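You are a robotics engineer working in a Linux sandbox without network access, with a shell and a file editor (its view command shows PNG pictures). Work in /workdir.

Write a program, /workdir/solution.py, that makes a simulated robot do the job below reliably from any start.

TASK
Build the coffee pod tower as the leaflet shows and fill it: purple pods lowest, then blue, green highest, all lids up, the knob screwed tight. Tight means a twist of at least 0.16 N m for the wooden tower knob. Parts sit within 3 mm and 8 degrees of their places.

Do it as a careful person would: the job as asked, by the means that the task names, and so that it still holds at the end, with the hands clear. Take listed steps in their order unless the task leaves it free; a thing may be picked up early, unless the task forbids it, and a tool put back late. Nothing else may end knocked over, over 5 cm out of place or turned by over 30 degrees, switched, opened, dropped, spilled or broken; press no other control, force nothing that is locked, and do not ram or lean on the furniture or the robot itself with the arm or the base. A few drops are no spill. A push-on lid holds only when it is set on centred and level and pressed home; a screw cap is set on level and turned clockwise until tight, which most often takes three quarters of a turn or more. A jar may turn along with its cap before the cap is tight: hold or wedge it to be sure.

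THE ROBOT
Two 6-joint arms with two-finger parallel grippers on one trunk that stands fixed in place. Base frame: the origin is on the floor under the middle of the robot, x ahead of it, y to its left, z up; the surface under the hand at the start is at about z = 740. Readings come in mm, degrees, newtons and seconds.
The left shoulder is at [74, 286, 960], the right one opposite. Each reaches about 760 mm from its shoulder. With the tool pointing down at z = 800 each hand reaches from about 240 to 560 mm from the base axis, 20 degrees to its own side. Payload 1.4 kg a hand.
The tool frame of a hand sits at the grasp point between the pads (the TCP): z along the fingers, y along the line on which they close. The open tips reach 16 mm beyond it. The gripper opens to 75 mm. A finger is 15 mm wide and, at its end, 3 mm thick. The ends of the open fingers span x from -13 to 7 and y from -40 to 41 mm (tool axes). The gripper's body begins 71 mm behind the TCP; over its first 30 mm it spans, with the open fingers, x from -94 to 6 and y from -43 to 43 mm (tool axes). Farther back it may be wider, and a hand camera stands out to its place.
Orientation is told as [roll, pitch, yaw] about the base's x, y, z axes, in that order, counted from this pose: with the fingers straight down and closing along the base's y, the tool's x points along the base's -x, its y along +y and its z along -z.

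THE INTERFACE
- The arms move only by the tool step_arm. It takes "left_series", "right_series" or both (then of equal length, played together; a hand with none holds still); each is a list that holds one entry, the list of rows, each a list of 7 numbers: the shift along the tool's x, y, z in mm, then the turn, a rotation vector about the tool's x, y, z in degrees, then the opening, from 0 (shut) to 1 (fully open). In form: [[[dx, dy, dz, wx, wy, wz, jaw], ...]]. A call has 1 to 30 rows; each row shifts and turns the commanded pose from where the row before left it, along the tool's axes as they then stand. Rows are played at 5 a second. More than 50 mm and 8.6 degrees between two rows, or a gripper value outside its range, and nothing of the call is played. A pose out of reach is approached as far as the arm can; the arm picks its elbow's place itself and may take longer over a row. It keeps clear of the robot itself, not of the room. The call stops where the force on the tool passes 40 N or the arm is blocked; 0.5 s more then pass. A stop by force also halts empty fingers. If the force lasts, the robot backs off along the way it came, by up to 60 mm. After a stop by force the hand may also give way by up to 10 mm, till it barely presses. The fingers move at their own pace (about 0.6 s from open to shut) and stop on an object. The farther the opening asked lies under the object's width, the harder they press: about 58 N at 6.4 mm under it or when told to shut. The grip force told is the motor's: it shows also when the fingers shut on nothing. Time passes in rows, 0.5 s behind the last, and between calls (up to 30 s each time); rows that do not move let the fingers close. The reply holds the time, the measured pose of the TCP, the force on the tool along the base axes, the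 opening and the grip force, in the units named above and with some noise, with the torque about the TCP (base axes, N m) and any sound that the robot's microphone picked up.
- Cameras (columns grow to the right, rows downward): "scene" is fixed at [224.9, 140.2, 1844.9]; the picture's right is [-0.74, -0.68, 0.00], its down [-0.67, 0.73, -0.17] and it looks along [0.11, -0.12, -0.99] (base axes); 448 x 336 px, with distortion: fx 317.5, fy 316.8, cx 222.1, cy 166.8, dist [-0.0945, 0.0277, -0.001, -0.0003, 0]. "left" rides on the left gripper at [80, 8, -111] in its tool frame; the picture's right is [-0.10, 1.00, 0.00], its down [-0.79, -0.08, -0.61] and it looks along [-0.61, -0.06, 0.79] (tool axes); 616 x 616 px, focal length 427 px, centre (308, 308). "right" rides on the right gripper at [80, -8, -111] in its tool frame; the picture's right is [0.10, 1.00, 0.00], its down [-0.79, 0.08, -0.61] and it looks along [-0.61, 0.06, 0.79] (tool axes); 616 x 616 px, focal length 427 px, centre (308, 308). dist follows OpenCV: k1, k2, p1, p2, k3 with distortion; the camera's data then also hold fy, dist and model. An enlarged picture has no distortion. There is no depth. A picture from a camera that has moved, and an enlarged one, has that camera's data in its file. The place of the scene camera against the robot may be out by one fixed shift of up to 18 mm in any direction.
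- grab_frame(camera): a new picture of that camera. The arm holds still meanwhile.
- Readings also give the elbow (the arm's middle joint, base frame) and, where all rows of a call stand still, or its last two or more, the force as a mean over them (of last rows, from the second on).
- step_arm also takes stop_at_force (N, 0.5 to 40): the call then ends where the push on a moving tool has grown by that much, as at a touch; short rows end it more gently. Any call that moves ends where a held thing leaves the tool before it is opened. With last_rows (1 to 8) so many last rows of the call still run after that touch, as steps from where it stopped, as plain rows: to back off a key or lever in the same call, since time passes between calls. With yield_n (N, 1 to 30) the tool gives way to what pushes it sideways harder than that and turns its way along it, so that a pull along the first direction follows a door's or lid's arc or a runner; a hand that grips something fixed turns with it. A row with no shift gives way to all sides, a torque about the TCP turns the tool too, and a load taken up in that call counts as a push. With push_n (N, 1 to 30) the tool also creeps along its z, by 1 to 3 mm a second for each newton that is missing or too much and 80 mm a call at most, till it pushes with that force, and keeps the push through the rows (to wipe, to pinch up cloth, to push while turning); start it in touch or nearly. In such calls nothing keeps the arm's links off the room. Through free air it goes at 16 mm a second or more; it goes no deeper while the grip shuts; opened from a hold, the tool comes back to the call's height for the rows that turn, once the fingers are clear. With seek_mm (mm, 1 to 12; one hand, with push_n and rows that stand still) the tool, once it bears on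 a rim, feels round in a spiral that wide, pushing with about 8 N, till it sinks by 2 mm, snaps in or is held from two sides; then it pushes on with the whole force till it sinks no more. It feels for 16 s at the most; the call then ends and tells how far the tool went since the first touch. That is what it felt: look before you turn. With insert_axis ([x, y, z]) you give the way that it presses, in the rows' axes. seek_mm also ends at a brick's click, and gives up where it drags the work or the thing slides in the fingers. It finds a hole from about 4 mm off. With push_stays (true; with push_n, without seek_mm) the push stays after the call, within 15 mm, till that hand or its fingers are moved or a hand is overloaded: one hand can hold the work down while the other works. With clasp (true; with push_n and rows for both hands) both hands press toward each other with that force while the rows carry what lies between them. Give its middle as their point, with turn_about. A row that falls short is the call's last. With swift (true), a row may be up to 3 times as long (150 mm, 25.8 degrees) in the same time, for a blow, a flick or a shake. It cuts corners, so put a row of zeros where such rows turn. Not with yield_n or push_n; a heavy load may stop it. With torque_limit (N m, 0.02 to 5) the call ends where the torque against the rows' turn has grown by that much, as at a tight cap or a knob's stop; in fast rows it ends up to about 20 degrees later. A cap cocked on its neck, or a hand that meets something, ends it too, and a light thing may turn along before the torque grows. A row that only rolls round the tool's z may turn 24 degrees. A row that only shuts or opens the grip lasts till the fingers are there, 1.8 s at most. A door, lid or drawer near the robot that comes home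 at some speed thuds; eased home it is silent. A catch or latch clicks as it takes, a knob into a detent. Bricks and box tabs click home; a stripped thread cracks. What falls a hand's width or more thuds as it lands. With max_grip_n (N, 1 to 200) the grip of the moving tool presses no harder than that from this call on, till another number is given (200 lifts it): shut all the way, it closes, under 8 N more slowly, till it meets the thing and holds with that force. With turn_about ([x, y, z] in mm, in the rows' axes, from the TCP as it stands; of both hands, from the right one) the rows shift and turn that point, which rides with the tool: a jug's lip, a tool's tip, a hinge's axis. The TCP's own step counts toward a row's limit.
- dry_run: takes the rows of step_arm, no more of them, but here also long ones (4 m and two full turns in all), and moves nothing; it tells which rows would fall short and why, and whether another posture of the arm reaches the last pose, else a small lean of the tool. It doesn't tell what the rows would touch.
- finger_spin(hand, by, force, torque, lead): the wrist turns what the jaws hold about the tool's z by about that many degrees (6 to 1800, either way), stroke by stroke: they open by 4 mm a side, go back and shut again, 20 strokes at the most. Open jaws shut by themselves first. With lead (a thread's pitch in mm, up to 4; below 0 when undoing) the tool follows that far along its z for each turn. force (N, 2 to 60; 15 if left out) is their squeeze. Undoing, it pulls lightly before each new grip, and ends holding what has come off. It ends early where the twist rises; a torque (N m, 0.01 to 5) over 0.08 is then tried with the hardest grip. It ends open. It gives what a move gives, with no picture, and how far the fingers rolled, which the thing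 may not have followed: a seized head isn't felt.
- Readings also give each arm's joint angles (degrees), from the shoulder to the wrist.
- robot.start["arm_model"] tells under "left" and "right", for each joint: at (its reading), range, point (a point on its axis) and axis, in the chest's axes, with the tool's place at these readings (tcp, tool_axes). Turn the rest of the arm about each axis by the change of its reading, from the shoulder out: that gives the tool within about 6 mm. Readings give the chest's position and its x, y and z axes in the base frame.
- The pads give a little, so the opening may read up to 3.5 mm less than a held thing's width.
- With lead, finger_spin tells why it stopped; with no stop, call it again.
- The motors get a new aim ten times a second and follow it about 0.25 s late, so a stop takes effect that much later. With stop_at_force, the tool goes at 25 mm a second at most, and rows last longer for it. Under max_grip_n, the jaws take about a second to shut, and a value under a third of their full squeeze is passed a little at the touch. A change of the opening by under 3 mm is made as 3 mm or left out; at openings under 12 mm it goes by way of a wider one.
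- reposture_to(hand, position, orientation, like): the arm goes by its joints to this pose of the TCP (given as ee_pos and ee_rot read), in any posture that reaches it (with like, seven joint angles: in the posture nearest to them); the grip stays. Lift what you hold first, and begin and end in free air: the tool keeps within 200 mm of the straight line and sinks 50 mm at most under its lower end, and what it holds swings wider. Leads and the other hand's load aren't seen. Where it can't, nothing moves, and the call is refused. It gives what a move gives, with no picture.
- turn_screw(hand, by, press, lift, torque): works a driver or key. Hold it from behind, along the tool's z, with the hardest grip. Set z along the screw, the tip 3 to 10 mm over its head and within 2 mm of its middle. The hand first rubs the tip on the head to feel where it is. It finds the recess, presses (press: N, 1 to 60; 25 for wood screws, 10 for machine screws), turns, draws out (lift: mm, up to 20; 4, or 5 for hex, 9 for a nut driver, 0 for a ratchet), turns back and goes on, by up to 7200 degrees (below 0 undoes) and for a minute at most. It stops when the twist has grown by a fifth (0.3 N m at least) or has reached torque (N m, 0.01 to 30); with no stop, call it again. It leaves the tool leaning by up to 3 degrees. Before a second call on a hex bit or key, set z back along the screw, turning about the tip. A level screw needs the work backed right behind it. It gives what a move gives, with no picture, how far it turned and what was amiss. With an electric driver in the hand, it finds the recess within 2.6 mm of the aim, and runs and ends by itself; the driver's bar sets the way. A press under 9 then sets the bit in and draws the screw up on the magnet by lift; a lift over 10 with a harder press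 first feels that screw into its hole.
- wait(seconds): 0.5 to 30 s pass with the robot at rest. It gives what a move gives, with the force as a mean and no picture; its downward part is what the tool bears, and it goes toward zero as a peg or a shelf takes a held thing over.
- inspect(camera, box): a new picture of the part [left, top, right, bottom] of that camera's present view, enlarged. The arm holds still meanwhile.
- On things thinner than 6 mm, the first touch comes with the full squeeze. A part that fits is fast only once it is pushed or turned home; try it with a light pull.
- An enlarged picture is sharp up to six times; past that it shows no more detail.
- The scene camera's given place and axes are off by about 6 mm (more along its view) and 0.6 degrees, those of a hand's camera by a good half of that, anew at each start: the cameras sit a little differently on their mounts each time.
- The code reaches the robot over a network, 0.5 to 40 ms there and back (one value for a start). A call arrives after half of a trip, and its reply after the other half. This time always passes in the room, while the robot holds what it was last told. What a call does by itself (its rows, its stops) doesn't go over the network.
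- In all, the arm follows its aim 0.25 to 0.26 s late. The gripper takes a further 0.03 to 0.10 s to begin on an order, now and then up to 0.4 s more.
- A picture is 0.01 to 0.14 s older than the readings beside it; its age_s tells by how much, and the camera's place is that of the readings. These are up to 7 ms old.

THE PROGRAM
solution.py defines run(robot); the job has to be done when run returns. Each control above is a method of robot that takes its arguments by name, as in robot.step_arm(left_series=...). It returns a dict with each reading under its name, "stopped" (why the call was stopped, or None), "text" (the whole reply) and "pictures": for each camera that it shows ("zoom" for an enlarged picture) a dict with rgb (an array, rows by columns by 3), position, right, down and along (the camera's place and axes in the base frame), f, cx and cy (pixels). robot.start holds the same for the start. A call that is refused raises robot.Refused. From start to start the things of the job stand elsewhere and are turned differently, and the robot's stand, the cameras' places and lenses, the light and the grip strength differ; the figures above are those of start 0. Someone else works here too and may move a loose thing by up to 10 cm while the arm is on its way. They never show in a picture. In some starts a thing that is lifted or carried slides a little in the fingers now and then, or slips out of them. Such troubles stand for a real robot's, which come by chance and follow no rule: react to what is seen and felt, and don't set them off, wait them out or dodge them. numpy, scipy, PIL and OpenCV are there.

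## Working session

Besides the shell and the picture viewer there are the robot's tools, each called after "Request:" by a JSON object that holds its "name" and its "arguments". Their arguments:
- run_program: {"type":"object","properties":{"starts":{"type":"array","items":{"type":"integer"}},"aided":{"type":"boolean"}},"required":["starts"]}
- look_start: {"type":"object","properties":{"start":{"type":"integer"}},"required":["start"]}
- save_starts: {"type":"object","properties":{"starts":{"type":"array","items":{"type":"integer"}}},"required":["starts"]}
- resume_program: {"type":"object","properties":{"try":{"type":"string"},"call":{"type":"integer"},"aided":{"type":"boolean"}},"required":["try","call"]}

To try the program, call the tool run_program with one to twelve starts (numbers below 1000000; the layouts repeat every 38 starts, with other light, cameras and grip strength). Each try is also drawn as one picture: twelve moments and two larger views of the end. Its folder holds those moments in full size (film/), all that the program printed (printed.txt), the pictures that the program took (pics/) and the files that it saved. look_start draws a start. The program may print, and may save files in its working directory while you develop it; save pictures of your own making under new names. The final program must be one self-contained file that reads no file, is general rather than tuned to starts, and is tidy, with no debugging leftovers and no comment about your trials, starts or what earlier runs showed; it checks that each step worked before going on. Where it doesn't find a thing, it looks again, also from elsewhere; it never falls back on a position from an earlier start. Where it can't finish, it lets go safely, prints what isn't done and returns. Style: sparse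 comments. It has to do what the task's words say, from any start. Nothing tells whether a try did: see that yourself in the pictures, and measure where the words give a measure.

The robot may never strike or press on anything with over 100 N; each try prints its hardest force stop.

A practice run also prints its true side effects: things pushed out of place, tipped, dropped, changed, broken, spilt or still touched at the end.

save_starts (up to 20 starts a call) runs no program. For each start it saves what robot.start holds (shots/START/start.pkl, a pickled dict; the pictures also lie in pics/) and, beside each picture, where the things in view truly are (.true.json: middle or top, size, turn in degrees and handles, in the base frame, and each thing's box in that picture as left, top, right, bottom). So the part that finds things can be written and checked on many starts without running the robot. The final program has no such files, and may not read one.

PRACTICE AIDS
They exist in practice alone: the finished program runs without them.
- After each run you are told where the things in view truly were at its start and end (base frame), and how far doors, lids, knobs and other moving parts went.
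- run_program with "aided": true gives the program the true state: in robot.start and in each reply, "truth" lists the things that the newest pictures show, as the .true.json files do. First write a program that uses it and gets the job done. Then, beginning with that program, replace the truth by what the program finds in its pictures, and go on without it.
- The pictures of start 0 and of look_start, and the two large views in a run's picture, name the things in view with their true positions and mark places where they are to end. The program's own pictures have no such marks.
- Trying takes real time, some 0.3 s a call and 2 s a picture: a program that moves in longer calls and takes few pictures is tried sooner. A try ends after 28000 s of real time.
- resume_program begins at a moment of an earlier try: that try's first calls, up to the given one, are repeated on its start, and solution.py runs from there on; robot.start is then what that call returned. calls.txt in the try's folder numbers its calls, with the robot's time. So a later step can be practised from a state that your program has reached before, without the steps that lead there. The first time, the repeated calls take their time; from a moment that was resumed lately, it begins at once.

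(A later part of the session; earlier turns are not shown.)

```bash
cd /workdir && grep -n "STATE" runs/030_start6/spy.txt | head -40; sed -n 1,110p runs/030_start6/spy.txt | cut -c1-230
```

```text
1:## STATE 0 tower 6 call 501 t 0 cpu 1
15:## STATE 1 tower 6 call 511 t 659.7 cpu 1
21:## STATE 2 tower 6 call 514 t 663.1 cpu 2
58:## STATE 3 tower 6 call 537 t 689.5 cpu 2
73:## STATE 4 tower 6 call 548 t 701.4 cpu 3
79:## STATE 5 tower 6 call 551 t 705.2 cpu 3
165:## STATE 6 tower 6 call 601 t 749.9 cpu 4
176:## STATE 7 tower 7 call 604 t 751.9 cpu 4
285:## STATE 8 tower 7 call 672 t 811.5 cpu 5
295:## STATE 9 tower 8 call 675 t 813.9 cpu 6
350:## STATE 10 tower 8 call 708 t 850.1 cpu 9
360:## STATE 11 tower 9 call 710 t 850.8 cpu 9
418:## STATE 12 tower 9 call 746 t 889.1 cpu 11
428:## STATE 13 tower 10 call 748 t 889.8 cpu 11
485:## STATE 14 tower 10 call 783 t 933.1 cpu 13
495:## STATE 15 tower 11 call 785 t 933.8 cpu 13
552:## STATE 16 tower 11 call 820 t 969.5 cpu 14
562:## STATE 17 tower 12 call 822 t 970.3 cpu 14
577:## STATE 18 tower 12 call 828 t 978.6 cpu 15
597:## STATE 19 tower 12 call 838 t 991.6 cpu 18
619:## STATE 20 tower 12 call 852 t 1006.7 cpu 19
633:## STATE 21 tower 12 call 862 t 1019.5 cpu 19
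652:## STATE 22 tower 12 call 871 t 1032.7 cpu 24
678:## STATE 23 tower 12 call 890 t 1054.5 cpu 26
692:## STATE 24 tower 12 call 900 t 1064.8 cpu 26
711:## STATE 25 tower 12 call 909 t 1078.2 cpu 31
739:## STATE 26 tower 12 call 928 t 1099.1 cpu 33
760:## STATE 27 tower 12 call 938 t 1114.1 cpu 38
785:## STATE 28 tower 12 call 956 t 1134.3 cpu 40
804:## STATE 29 tower 12 call 971 t 1149.3 cpu 41
812:## STATE 30 tower 12 call 974 t 1153.6 cpu 41
899:## STATE 31 tower 12 call 1025 t 1208.4 cpu 43
910:## STATE 32 tower 13 call 1028 t 1210.2 cpu 43
1017:## STATE 33 tower 13 call 1094 t 1268.8 cpu 44
1027:## STATE 34 tower 14 call 1097 t 1271.3 cpu 45
1084:## STATE 35 tower 14 call 1132 t 1306.8 cpu 47
1094:## STATE 36 tower 15 call 1134 t 1307.5 cpu 48
1108:## STATE 37 tower 15 call 1140 t 1315.3 cpu 49
1163:## STATE 38 tower 15 call 1173 t 1346.2 cpu 51
1173:## STATE 39 tower 16 call 1175 t 1347.0 cpu 51
## STATE 0 tower 6 call 501 t 0 cpu 1
## > lay (left)
502 step_arm l rows 18 [167.4 361.1  -3.2 -33.7   2.1 -36.7] jaw 0.00  t 650.6 F [-0.6, -0.7, 0.1] T 0.0 open 19.2 15.6 p [274.2 631.  929.1] 
503 step_arm l rows 3 [ 49.7 -86.6  -0.    4.3  -1.8   3.1] jaw 0.00  t 651.7 F [0.6, 2.8, 0.3] T -0.01 open 19.2 15.0 p [278.4 540.9 890.1] 
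504 step_arm l rows 2 [ 15.4 -48.9   9.7   2.1  -1.6   1.4] jaw 0.00  t 652.6 F [-0.5, 2.1, -0.1] T -0.02 open 19.2 15.2 p [291.9 494.3 869.6] 
505 step_arm l rows 1 [  7.4 -30.   18.9   0.6  -0.5   0.9] jaw 0.00  t 653.3 F [-1.8, 0.3, 0.7] T -0.06 open 19.2 15.6 p [309.2 469.6 852. ] 
## > sink ([354.1 474.7 777.3], R)
506 step_arm l rows 3 [ 10.9 -14.   23.7  -0.1   0.6   0.8] jaw 0.00  t 654.5 F [-0.2, -0.5, 1.5] T -0.02 open 19.2 15.8 p [322.1 460.7 826.3] 
507 step_arm l rows 3 [13.6 -6.  23.7 -0.2  0.9  0.4] jaw 0.00  t 655.6 F [-0.4, 0.5, 0.6] T 0.04 open 19.2 15.7 p [329.2 458.4 800.4] 
508 step_arm l rows 2 [ 5.9 -3.1 18.9  0.1  0.9  0.1] jaw 0.00  t 656.5 F [-0.9, 1.5, 1.6] T -0.04 open 19.2 15.4 p [335.  457.8 780.1] 
509 step_arm l rows 1 [-1.1 -0.8 13.   0.2  0.2 -0.1] jaw 0.00  t 657.4 F [-3.5, -1.9, 6.9] T -0.07 open 19.2 15.4 p [350.  464.7 776.5] 
## < sink -0.81
510 step_arm l rows 2 [0. 0. 0. 0. 0. 0.] jaw 0.42  t 658.5 F [-1.2, 0.7, 0.7] T 0.0 open 31.2 0.1 p [348.9 464.  774.2] 
511 step_arm l rows 3 [-48.7  -4.5 -17.9  -0.    0.1   0. ] jaw 0.42  t 659.7 F [-0.2, -0.2, -0.9] T 0.03 open 31.2 0.2 p [370.1 465.2 815.4] 
## STATE 1 tower 6 call 511 t 659.7 cpu 1
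## > hunt (<sleeve [354.9 466.7 742.4] lean 2.2 yaw 49.5>)
512 step_arm l rows 11 [ -56.6  185.1 -168.6   -7.9   41.8  -15.3] jaw 0.42  t 662.4 F [-1.4, -0.9, -0.8] T -0.02 open 31.2 0.0 p [ 269.2  607.9 1004.7] 
513 step_arm l rows 1 [0. 0. 0. 0. 0. 0.] jaw 0.42  t 663.1 F [-0.5, -1.9, -1.3] T 0.0 open 31.2 0.1 p [ 269.2  608.  1004.8] 
514 grab_frame l rows 0  jaw 0.00 {'camera': 'left'}
## view 0 [ 28.2 322.  908.    1.3  -0. ]
## STATE 2 tower 6 call 514 t 663.1 cpu 2
## > add (sleeve)
## > take (plan(4.6 left <sleeve [356.6 467.  742. ] lean 0.1 yaw -0.0> [ 29.3 338.8 779.7   0.7 -20. ] (33, (0, 0, 5), 36, 15, 19.1)))
515 step_arm l rows 2 [0. 0. 0. 0. 0. 0.] jaw 0.48 {'max_grip_n': 200} t 664.7 F [-1.1, -1.3, -1.2] T 0.01 open 36.2 0.0 p [ 269.4  608.2 1005. ] 
516 step_arm l rows 5 [ -6.    5.8  77.9  -0.9 -20.2  -0.8] jaw 0.48  t 666.2 F [0.2, 1.0, 1.4] T -0.02 open 36.2 0.1 p [279.5 625.2 925.9] 
517 step_arm l rows 2 [ 32.9 -80.8 -15.9   2.4  -0.    4.7] jaw 0.48  t 667.2 F [1.8, 2.3, 0.9] T -0.05 open 36.2 0.1 p [296.7 539.9 926.2] 
518 step_arm l rows 2 [  6.6 -47.9  -3.3   1.   -0.1   2.1] jaw 0.48  t 668.1 F [1.1, 0.9, -0.3] T -0.06 open 36.2 0.0 p [314.7 495.7 924.7] 
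519 step_arm l rows 1 [0. 0. 0. 0. 0. 0.] jaw 0.48  t 668.8 F [1.2, 0.9, 1.2] T -0.02 open 36.2 0.1 p [314.7 495.7 924.6] 
520 grab_frame l rows 0  jaw 0.00 {'camera': 'left'}
## view 1 [ 29.3 338.8 829.7   0.7 -20. ]
##    follow <washer [365.  681.8 743.4] lean 0.1 yaw -0.0> moved [1.6 2.1 0.4] seen 1.00 share 0.33
521 step_arm l rows 1 [-1.3 -0.2  0.8 -0.   0.   0. ] jaw 0.48  t 669.8 F [-0.5, 0.6, 0.3] T -0.05 open 36.2 0.1 p [315.9 495.9 924.8] 
## > sink ([356.3 467.1 779.3], R)
522 step_arm l rows 3 [  4.3 -25.   19.8   0.3   0.    0.7] jaw 0.48  t 670.9 F [-0.4, 0.5, 1.0] T -0.04 open 36.2 0.1 p [331.4 478.2 906. ] 
523 step_arm l rows 3 [  3.7 -13.7  21.6   0.3   0.5   0.4] jaw 0.48  t 672.0 F [-2.2, 0.0, 0.4] T -0.03 open 36.2 0.0 p [341.1 468.5 883.8] 
524 step_arm l rows 3 [ 3.6 -6.7 22.3  0.2  0.4  0.1] jaw 0.48  t 673.1 F [0.3, -0.1, 0.3] T -0.01 open 36.2 0.1 p [348.4 467.3 861.5] 
525 step_arm l rows 3 [ 5.2 -3.3 21.1  0.2  0.2  0. ] jaw 0.48  t 674.2 F [-2.2, -1.3, 0.6] T -0.01 open 36.2 0.0 p [352.2 465.7 839.2] 
526 step_arm l rows 3 [ 5.8 -1.1 20.6  0.2  0.1  0. ] jaw 0.48  t 675.4 F [-1.1, -0.6, 0.9] T 0.0 open 36.2 0.2 p [354.1 466.2 817.8] 
527 step_arm l rows 2 [ 4.8 -0.5 15.6  0.2 -0.   0. ] jaw 0.48  t 676.3 F [0.6, 0.4, 1.5] T -0.01 open 36.2 0.1 p [355.1 467.  802. ] 
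528 step_arm l rows 2 [ 3.1 -0.3  9.2  0.2  0.1  0.1] jaw 0.48  t 677.2 F [1.9, 0.8, 0.3] T -0.02 open 36.2 0.0 p [355.9 466.2 792. ] 
529 step_arm l rows 1 [ 1.4  0.2  5.   0.1 -0.2  0. ] jaw 0.48  t 678.0 F [0.5, -0.4, 1.2] T 0.03 open 36.2 0.1 p [354.2 467.  784.8] 
530 step_arm l rows 1 [ 0.4 -0.7  2.7  0.1 -0.1  0.1] jaw 0.48  t 678.7 F [-0.8, 0.1, 0.9] T -0.01 open 36.2 0.0 p [356.  466.9 783.3] 
531 step_arm l rows 1 [0.8 0.  2.5 0.1 0.  0.1] jaw 0.48  t 679.5 F [0.1, 0.3, 1.1] T 0.01 open 36.2 0.1 p [356.6 467.4 781.5] 
532 step_arm l rows 1 [1.2 0.1 2.4 0.  0.1 0.1] jaw 0.48  t 680.3 F [-3.0, -1.6, 1.7] T 0.02 open 36.2 0.0 p [357.  465.9 777.7] 
## < sink -1.57
533 step_arm l rows 2 [0. 0. 0. 0. 0. 0.] jaw 0.00 {'max_grip_n': 15} t 682.4 F [0.1, -0.5, -0.1] T 0.0 open 19.2 14.8 p [356.5 466.7 777.6] 
534 step_arm l rows 2 [0. 0. 0. 0. 0. 0.] jaw 0.00 {'max_grip_n': 15} t 683.3 F [-0.8, -0.7, 0.2] T -0.02 open 19.2 15.0 p [356.5 466.7 777.6] 
535 step_arm l rows 10 [ -49.6   -0.9 -133.    -0.1    0.2    0. ] jaw 0.00  t 685.8 F [-3.3, -1.1, -1.9] T -0.04 open 19.2 15.2 p [355.2 461.3 915.4] 
## > put (left, (<sleeve [375.5 207.  778. ] lean 0.0 yaw 73.9>), True)
## > exact (left, [ 373.8  207.4 1020.   -20.   -19.6], <sleeve [375.5 207.  778. ] lean 0.0 yaw 73.9>, True)
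## > sight (left, [ 373.8  207.4 1020.   -20.   -19.6], <sleeve [375.5 207.  778. ] lean 0.0 yaw 73.9>)
536 step_arm l rows 13 [-112.8   -4.6 -168.6   12.9   -2.    38.1] jaw 0.00  t 688.8 F [2.1, 1.6, 2.2] T 0.01 open 19.2 15.0 p [ 352.2  452.6 1103.2] ['left hand out of reach, approached as far as the arm can: row 12 (row 12: join
537 reposture_to l rows 0  jaw 0.00 {'hand': 'left', 'position': [357.1, 449.8, 1105.7], 'orientation': [4.5, -20.5, -13.1], 'like': [-26.9, 10.8, 0.0, 62.6, 87.7, 80.5, -37.6]} t 689.5 F [-0.6, 0.4, 0.2] T -0.01 open 19.2 15.5 p 
## ! sight Trouble('out of reach')
## ! exact Trouble('out of reach')
## ! put Trouble('out of reach')
## ! add Trouble('out of reach')
## STATE 3 tower 6 call 537 t 689.5 cpu 2
## > lay (left)
538 step_arm l rows 11 [ 99.2  36.5 255.7 -15.4   0.9 -45.9] jaw 0.00  t 692.4 F [0.2, 0.4, -0.8] T 0.0 open 19.2 14.6 p [345.5 497.5 831.8] 
539 step_arm l rows 1 [ 0.3  0.8  0.9 -0.1  0.  -0.2] jaw 0.00  t 693.1 F [-1.2, -1.8, 0.7] T -0.02 open 19.2 14.2 p [344.6 497.8 830. ] 
## > sink ([344.7 498.8 779.1], R)
540 step_arm l rows 3 [ 7.  -0.2 18.6 -0.1 -0.1 -0.1] jaw 0.00  t 694.2 F [-0.2, -1.0, 1.1] T 0.0 open 19.2 15.0 p [344.4 498.6 810.1] 
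541 step_arm l rows 2 [ 4.3 -0.4 11.5 -0.1 -0.1 -0.1] jaw 0.00  t 695.2 F [0.4, 0.1, 0.0] T -0.02 open 19.2 15.5 p [344.4 498.7 797.5] 
542 step_arm l rows 1 [ 2.6 -0.3  6.9  0.1 -0.  -0. ] jaw 0.00  t 695.9 F [0.6, 0.4, 0.3] T -0.01 open 19.2 14.8 p [344.8 498.8 790.4] 
543 step_arm l rows 1 [ 1.7 -0.1  4.2  0.1 -0.  -0. ] jaw 0.00  t 696.6 F [0.0, -0.2, 1.2] T 0.0 open 19.2 14.8 p [344.2 499.2 786.3] 
544 step_arm l rows 1 [ 1.  -0.4  2.7  0.1 -0.1  0. ] jaw 0.00  t 697.3 F [3.1, 1.3, 0.9] T 0.0 open 19.2 15.0 p [344.5 499.6 782.8] 
545 step_arm l rows 1 [ 1.1 -0.5  2.2  0.   0.1  0.1] jaw 0.00  t 698.0 F [0.1, -0.3, 0.4] T -0.06 open 19.2 14.9 p [344.7 499.1 780.8] 
546 step_arm l rows 1 [ 1.  -0.2  2.3  0.   0.2  0. ] jaw 0.00  t 698.8 F [-1.1, -0.1, 0.9] T 0.01 open 19.2 15.3 p [343.9 497.9 777.6] 
## < sink -1.49
547 step_arm l rows 2 [0. 0. 0. 0. 0. 0.] jaw 0.42  t 700.3 F [-0.4, -0.2, 1.2] T 0.06 open 31.2 0.0 p [343.8 498.2 777.6] 
548 step_arm l rows 3 [-18.8   1.2 -48.5   0.    0.1   0. ] jaw 0.42  t 701.4 F [-0.8, -0.4, -0.8] T 0.02 open 31.2 0.1 p [344.  498.5 826.1] 
## STATE 4 tower 6 call 548 t 701.4 cpu 3
## > hunt (<sleeve [345.2 499.3 741.6] lean 0.5 yaw 10.2>)
549 step_arm l rows 13 [  0.6   2.5 -78.6   9.5  19.7  49.5] jaw 0.42  t 704.5 F [-2.2, -0.1, -1.4] T -0.03 open 31.2 0.0 p [327.7 495.1 908.5] 
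550 step_arm l rows 1 [0. 0. 0. 0. 0. 0.] jaw 0.42  t 705.2 F [-0.8, 1.0, -0.3] T 0.01 open 31.2 0.1 p [327.8 495.5 908.2] 
551 grab_frame l rows 0  jaw 0.00 {'camera': 'left'}
## view 2 [ 36.1 331.  908.  -46.2  -0. ]
## STATE 5 tower 6 call 551 t 705.2 cpu 3
## > add (sleeve)
## > take (plan(4.6 left <sleeve [344.6 497.4 742. ] lean 0.2 yaw -0.0> [ 34.7 344.7 779.7  -4.7 -20. ] (33, (0, 0, 5), 36, 15, 19.1)))
552 step_arm l rows 2 [0. 0. 0. 0. 0. 0.] jaw 0.48 {'max_grip_n': 200} t 706.8 F [0.0, -0.5, 0.0] T 0.04 open 36.2 0.1 p [328.1 495.7 908.1] 
553 step_arm l rows 7 [ -2.8  -1.6  78.   -7.8 -19.9 -39.6] jaw 0.48  t 708.8 F [2.7, 2.0, -0.4] T -0.05 open 36.2 0.0 p [344.2 494.6 828.6] 
554 step_arm l rows 1 [ 0.1  1.3 -0.1 -0.3 -0.2 -0.3] jaw 0.48  t 709.5 F [0.5, 0.6, 0.1] T -0.03 open 36.2 0.1 p [342.7 496.2 828.5] 
555 step_arm l rows 1 [0. 0. 0. 0. 0. 0.] jaw 0.48  t 710.2 F [0.7, 1.3, 0.0] T -0.02 open 36.2 0.0 p [342.7 496.1 828.4] 
556 grab_frame l rows 0  jaw 0.00 {'camera': 'left'}
## view 3 [ 34.7 344.7 829.7  -4.7 -20. ]
##    follow <sleeve [344.9 498.8 742.1] lean 0.2 yaw -0.0> moved [0.3 1.4 0.1] seen 1.00 share 0.75
557 step_arm l rows 1 [-0.8  1.1  0.3 -0.   0.   0. ] jaw 0.48  t 711.1 F [-0.1, 0.0, 0.0] T 0.01 open 36.2 0.0 p [342.1 496.4 828.4] 
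## > sink ([343.3 497.9 779.8], R)
558 step_arm l rows 3 [ 6.2 -0.2 18.3  0.  -0.1  0.2] jaw 0.48  t 712.2 F [-0.5, -0.9, 0.8] T 0.0 open 36.2 0.0 p [344.5 499.1 812.7] 
559 step_arm l rows 2 [ 5.5 -0.7 11.9  0.1  0.2  0.1] jaw 0.48  t 713.1 F [-0.3, -0.8, 0.3] T 0.0 open 36.2 0.0 p [344.3 498.9 798.9] 
560 step_arm l rows 1 [ 3.4 -0.5  6.8  0.1  0.1  0.1] jaw 0.48  t 713.9 F [-0.4, -0.1, 1.6] T -0.05 open 36.2 0.1 p [343.4 497.6 791.2] 
561 step_arm l rows 1 [1.6 0.  4.2 0.  0.  0. ] jaw 0.48  t 714.6 F [0.5, 0.1, 0.6] T 0.01 open 36.2 0.1 p [343.2 498.8 787.4] 
562 step_arm l rows 1 [ 1.2 -0.5  2.8  0.1  0.1  0.1] jaw 0.48  t 715.3 F [-0.1, 0.0, 0.5] T 0.02 open 36.2 0.1 p [343.2 498.5 784.5] 
563 step_arm l rows 1 [ 1.  -0.4  2.3  0.1  0.1  0.1] jaw 0.48  t 716.0 F [1.7, 1.0, -0.5] T 0.02 open 36.2 0.2 p [342.6 497.5 781.2] 
564 step_arm l rows 1 [ 0.5 -0.1  2.4  0.  -0.2 -0.1] jaw 0.48  t 716.7 F [0.0, -0.2, 0.0] T 0.0 open 36.2 0.0 p [343.2 498.6 778.6] 
## < sink -1.19
565 step_arm l rows 2 [0. 0. 0. 0. 0. 0.] jaw 0.00 {'max_grip_n': 15} t 718.8 F [-0.1, 0.5, 0.9] T -0.01 open 19.2 13.6 p [342.6 497.6 777.4] 
566 step_arm l rows 2 [0. 0. 0. 0. 0. 0.] jaw 0.00 {'max_grip_n': 15} t 719.8 F [-0.6, -0.3, 1.5] T -0.04 open 19.2 13.0 p [342.6 497.6 777.4] 
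567 step_arm l rows 4 [-18.8   1.5 -49.1   0.    0.1  -0. ] jaw 0.00  t 721.1 F [0.6, -0.4, -1.6] T -0.02 open 19.2 13.2 p [340.6 496.6 826.3] 
## > put (left, (<sleeve [375.5 207.  778. ] lean 0.0 yaw 73.9>), True)
## > exact (left, [ 373.2  207.9 1019.4  -20.   -19.8], <sleeve [375.5 207.  778. ] lean 0.0 yaw 73.9>, True)
## > sight (left, [ 373.2  207.9 1019.4  -20.   -19.8], <sleeve [375.5 207.  778. ] lean 0.0 yaw 73.9>)
568 step_arm l rows 11 [-108.4 -222.6 -168.4   18.3   -1.2   46.4] jaw 0.00  t 723.8 F [-0.2, -0.1, -0.5] T 0.04 open 19.2 13.4 p [ 399.9  284.1 1015.7] 
569 step_arm l rows 1 [-1.2 -0.4 -1.8 -0.  -0.2  0.3] jaw 0.00  t 724.6 F [-1.2, 1.2, -3.2] T -0.03 open 19.2 13.3 p [ 400.2  282.8 1019.6] 
570 step_arm l rows 1 [0. 0. 0. 0. 0. 0.] jaw 0.00  t 725.3 F [-0.6, 0.2, -0.8] T 0.03 open 19.2 13.0 p [ 400.3  282.9 1019.4] 
571 grab_frame l rows 0  jaw 0.00 {'camera': 'left'}
## view 4 [  -2.9  341.2 1019.4  -17.1  -19.8]
## > gauge (view)
```

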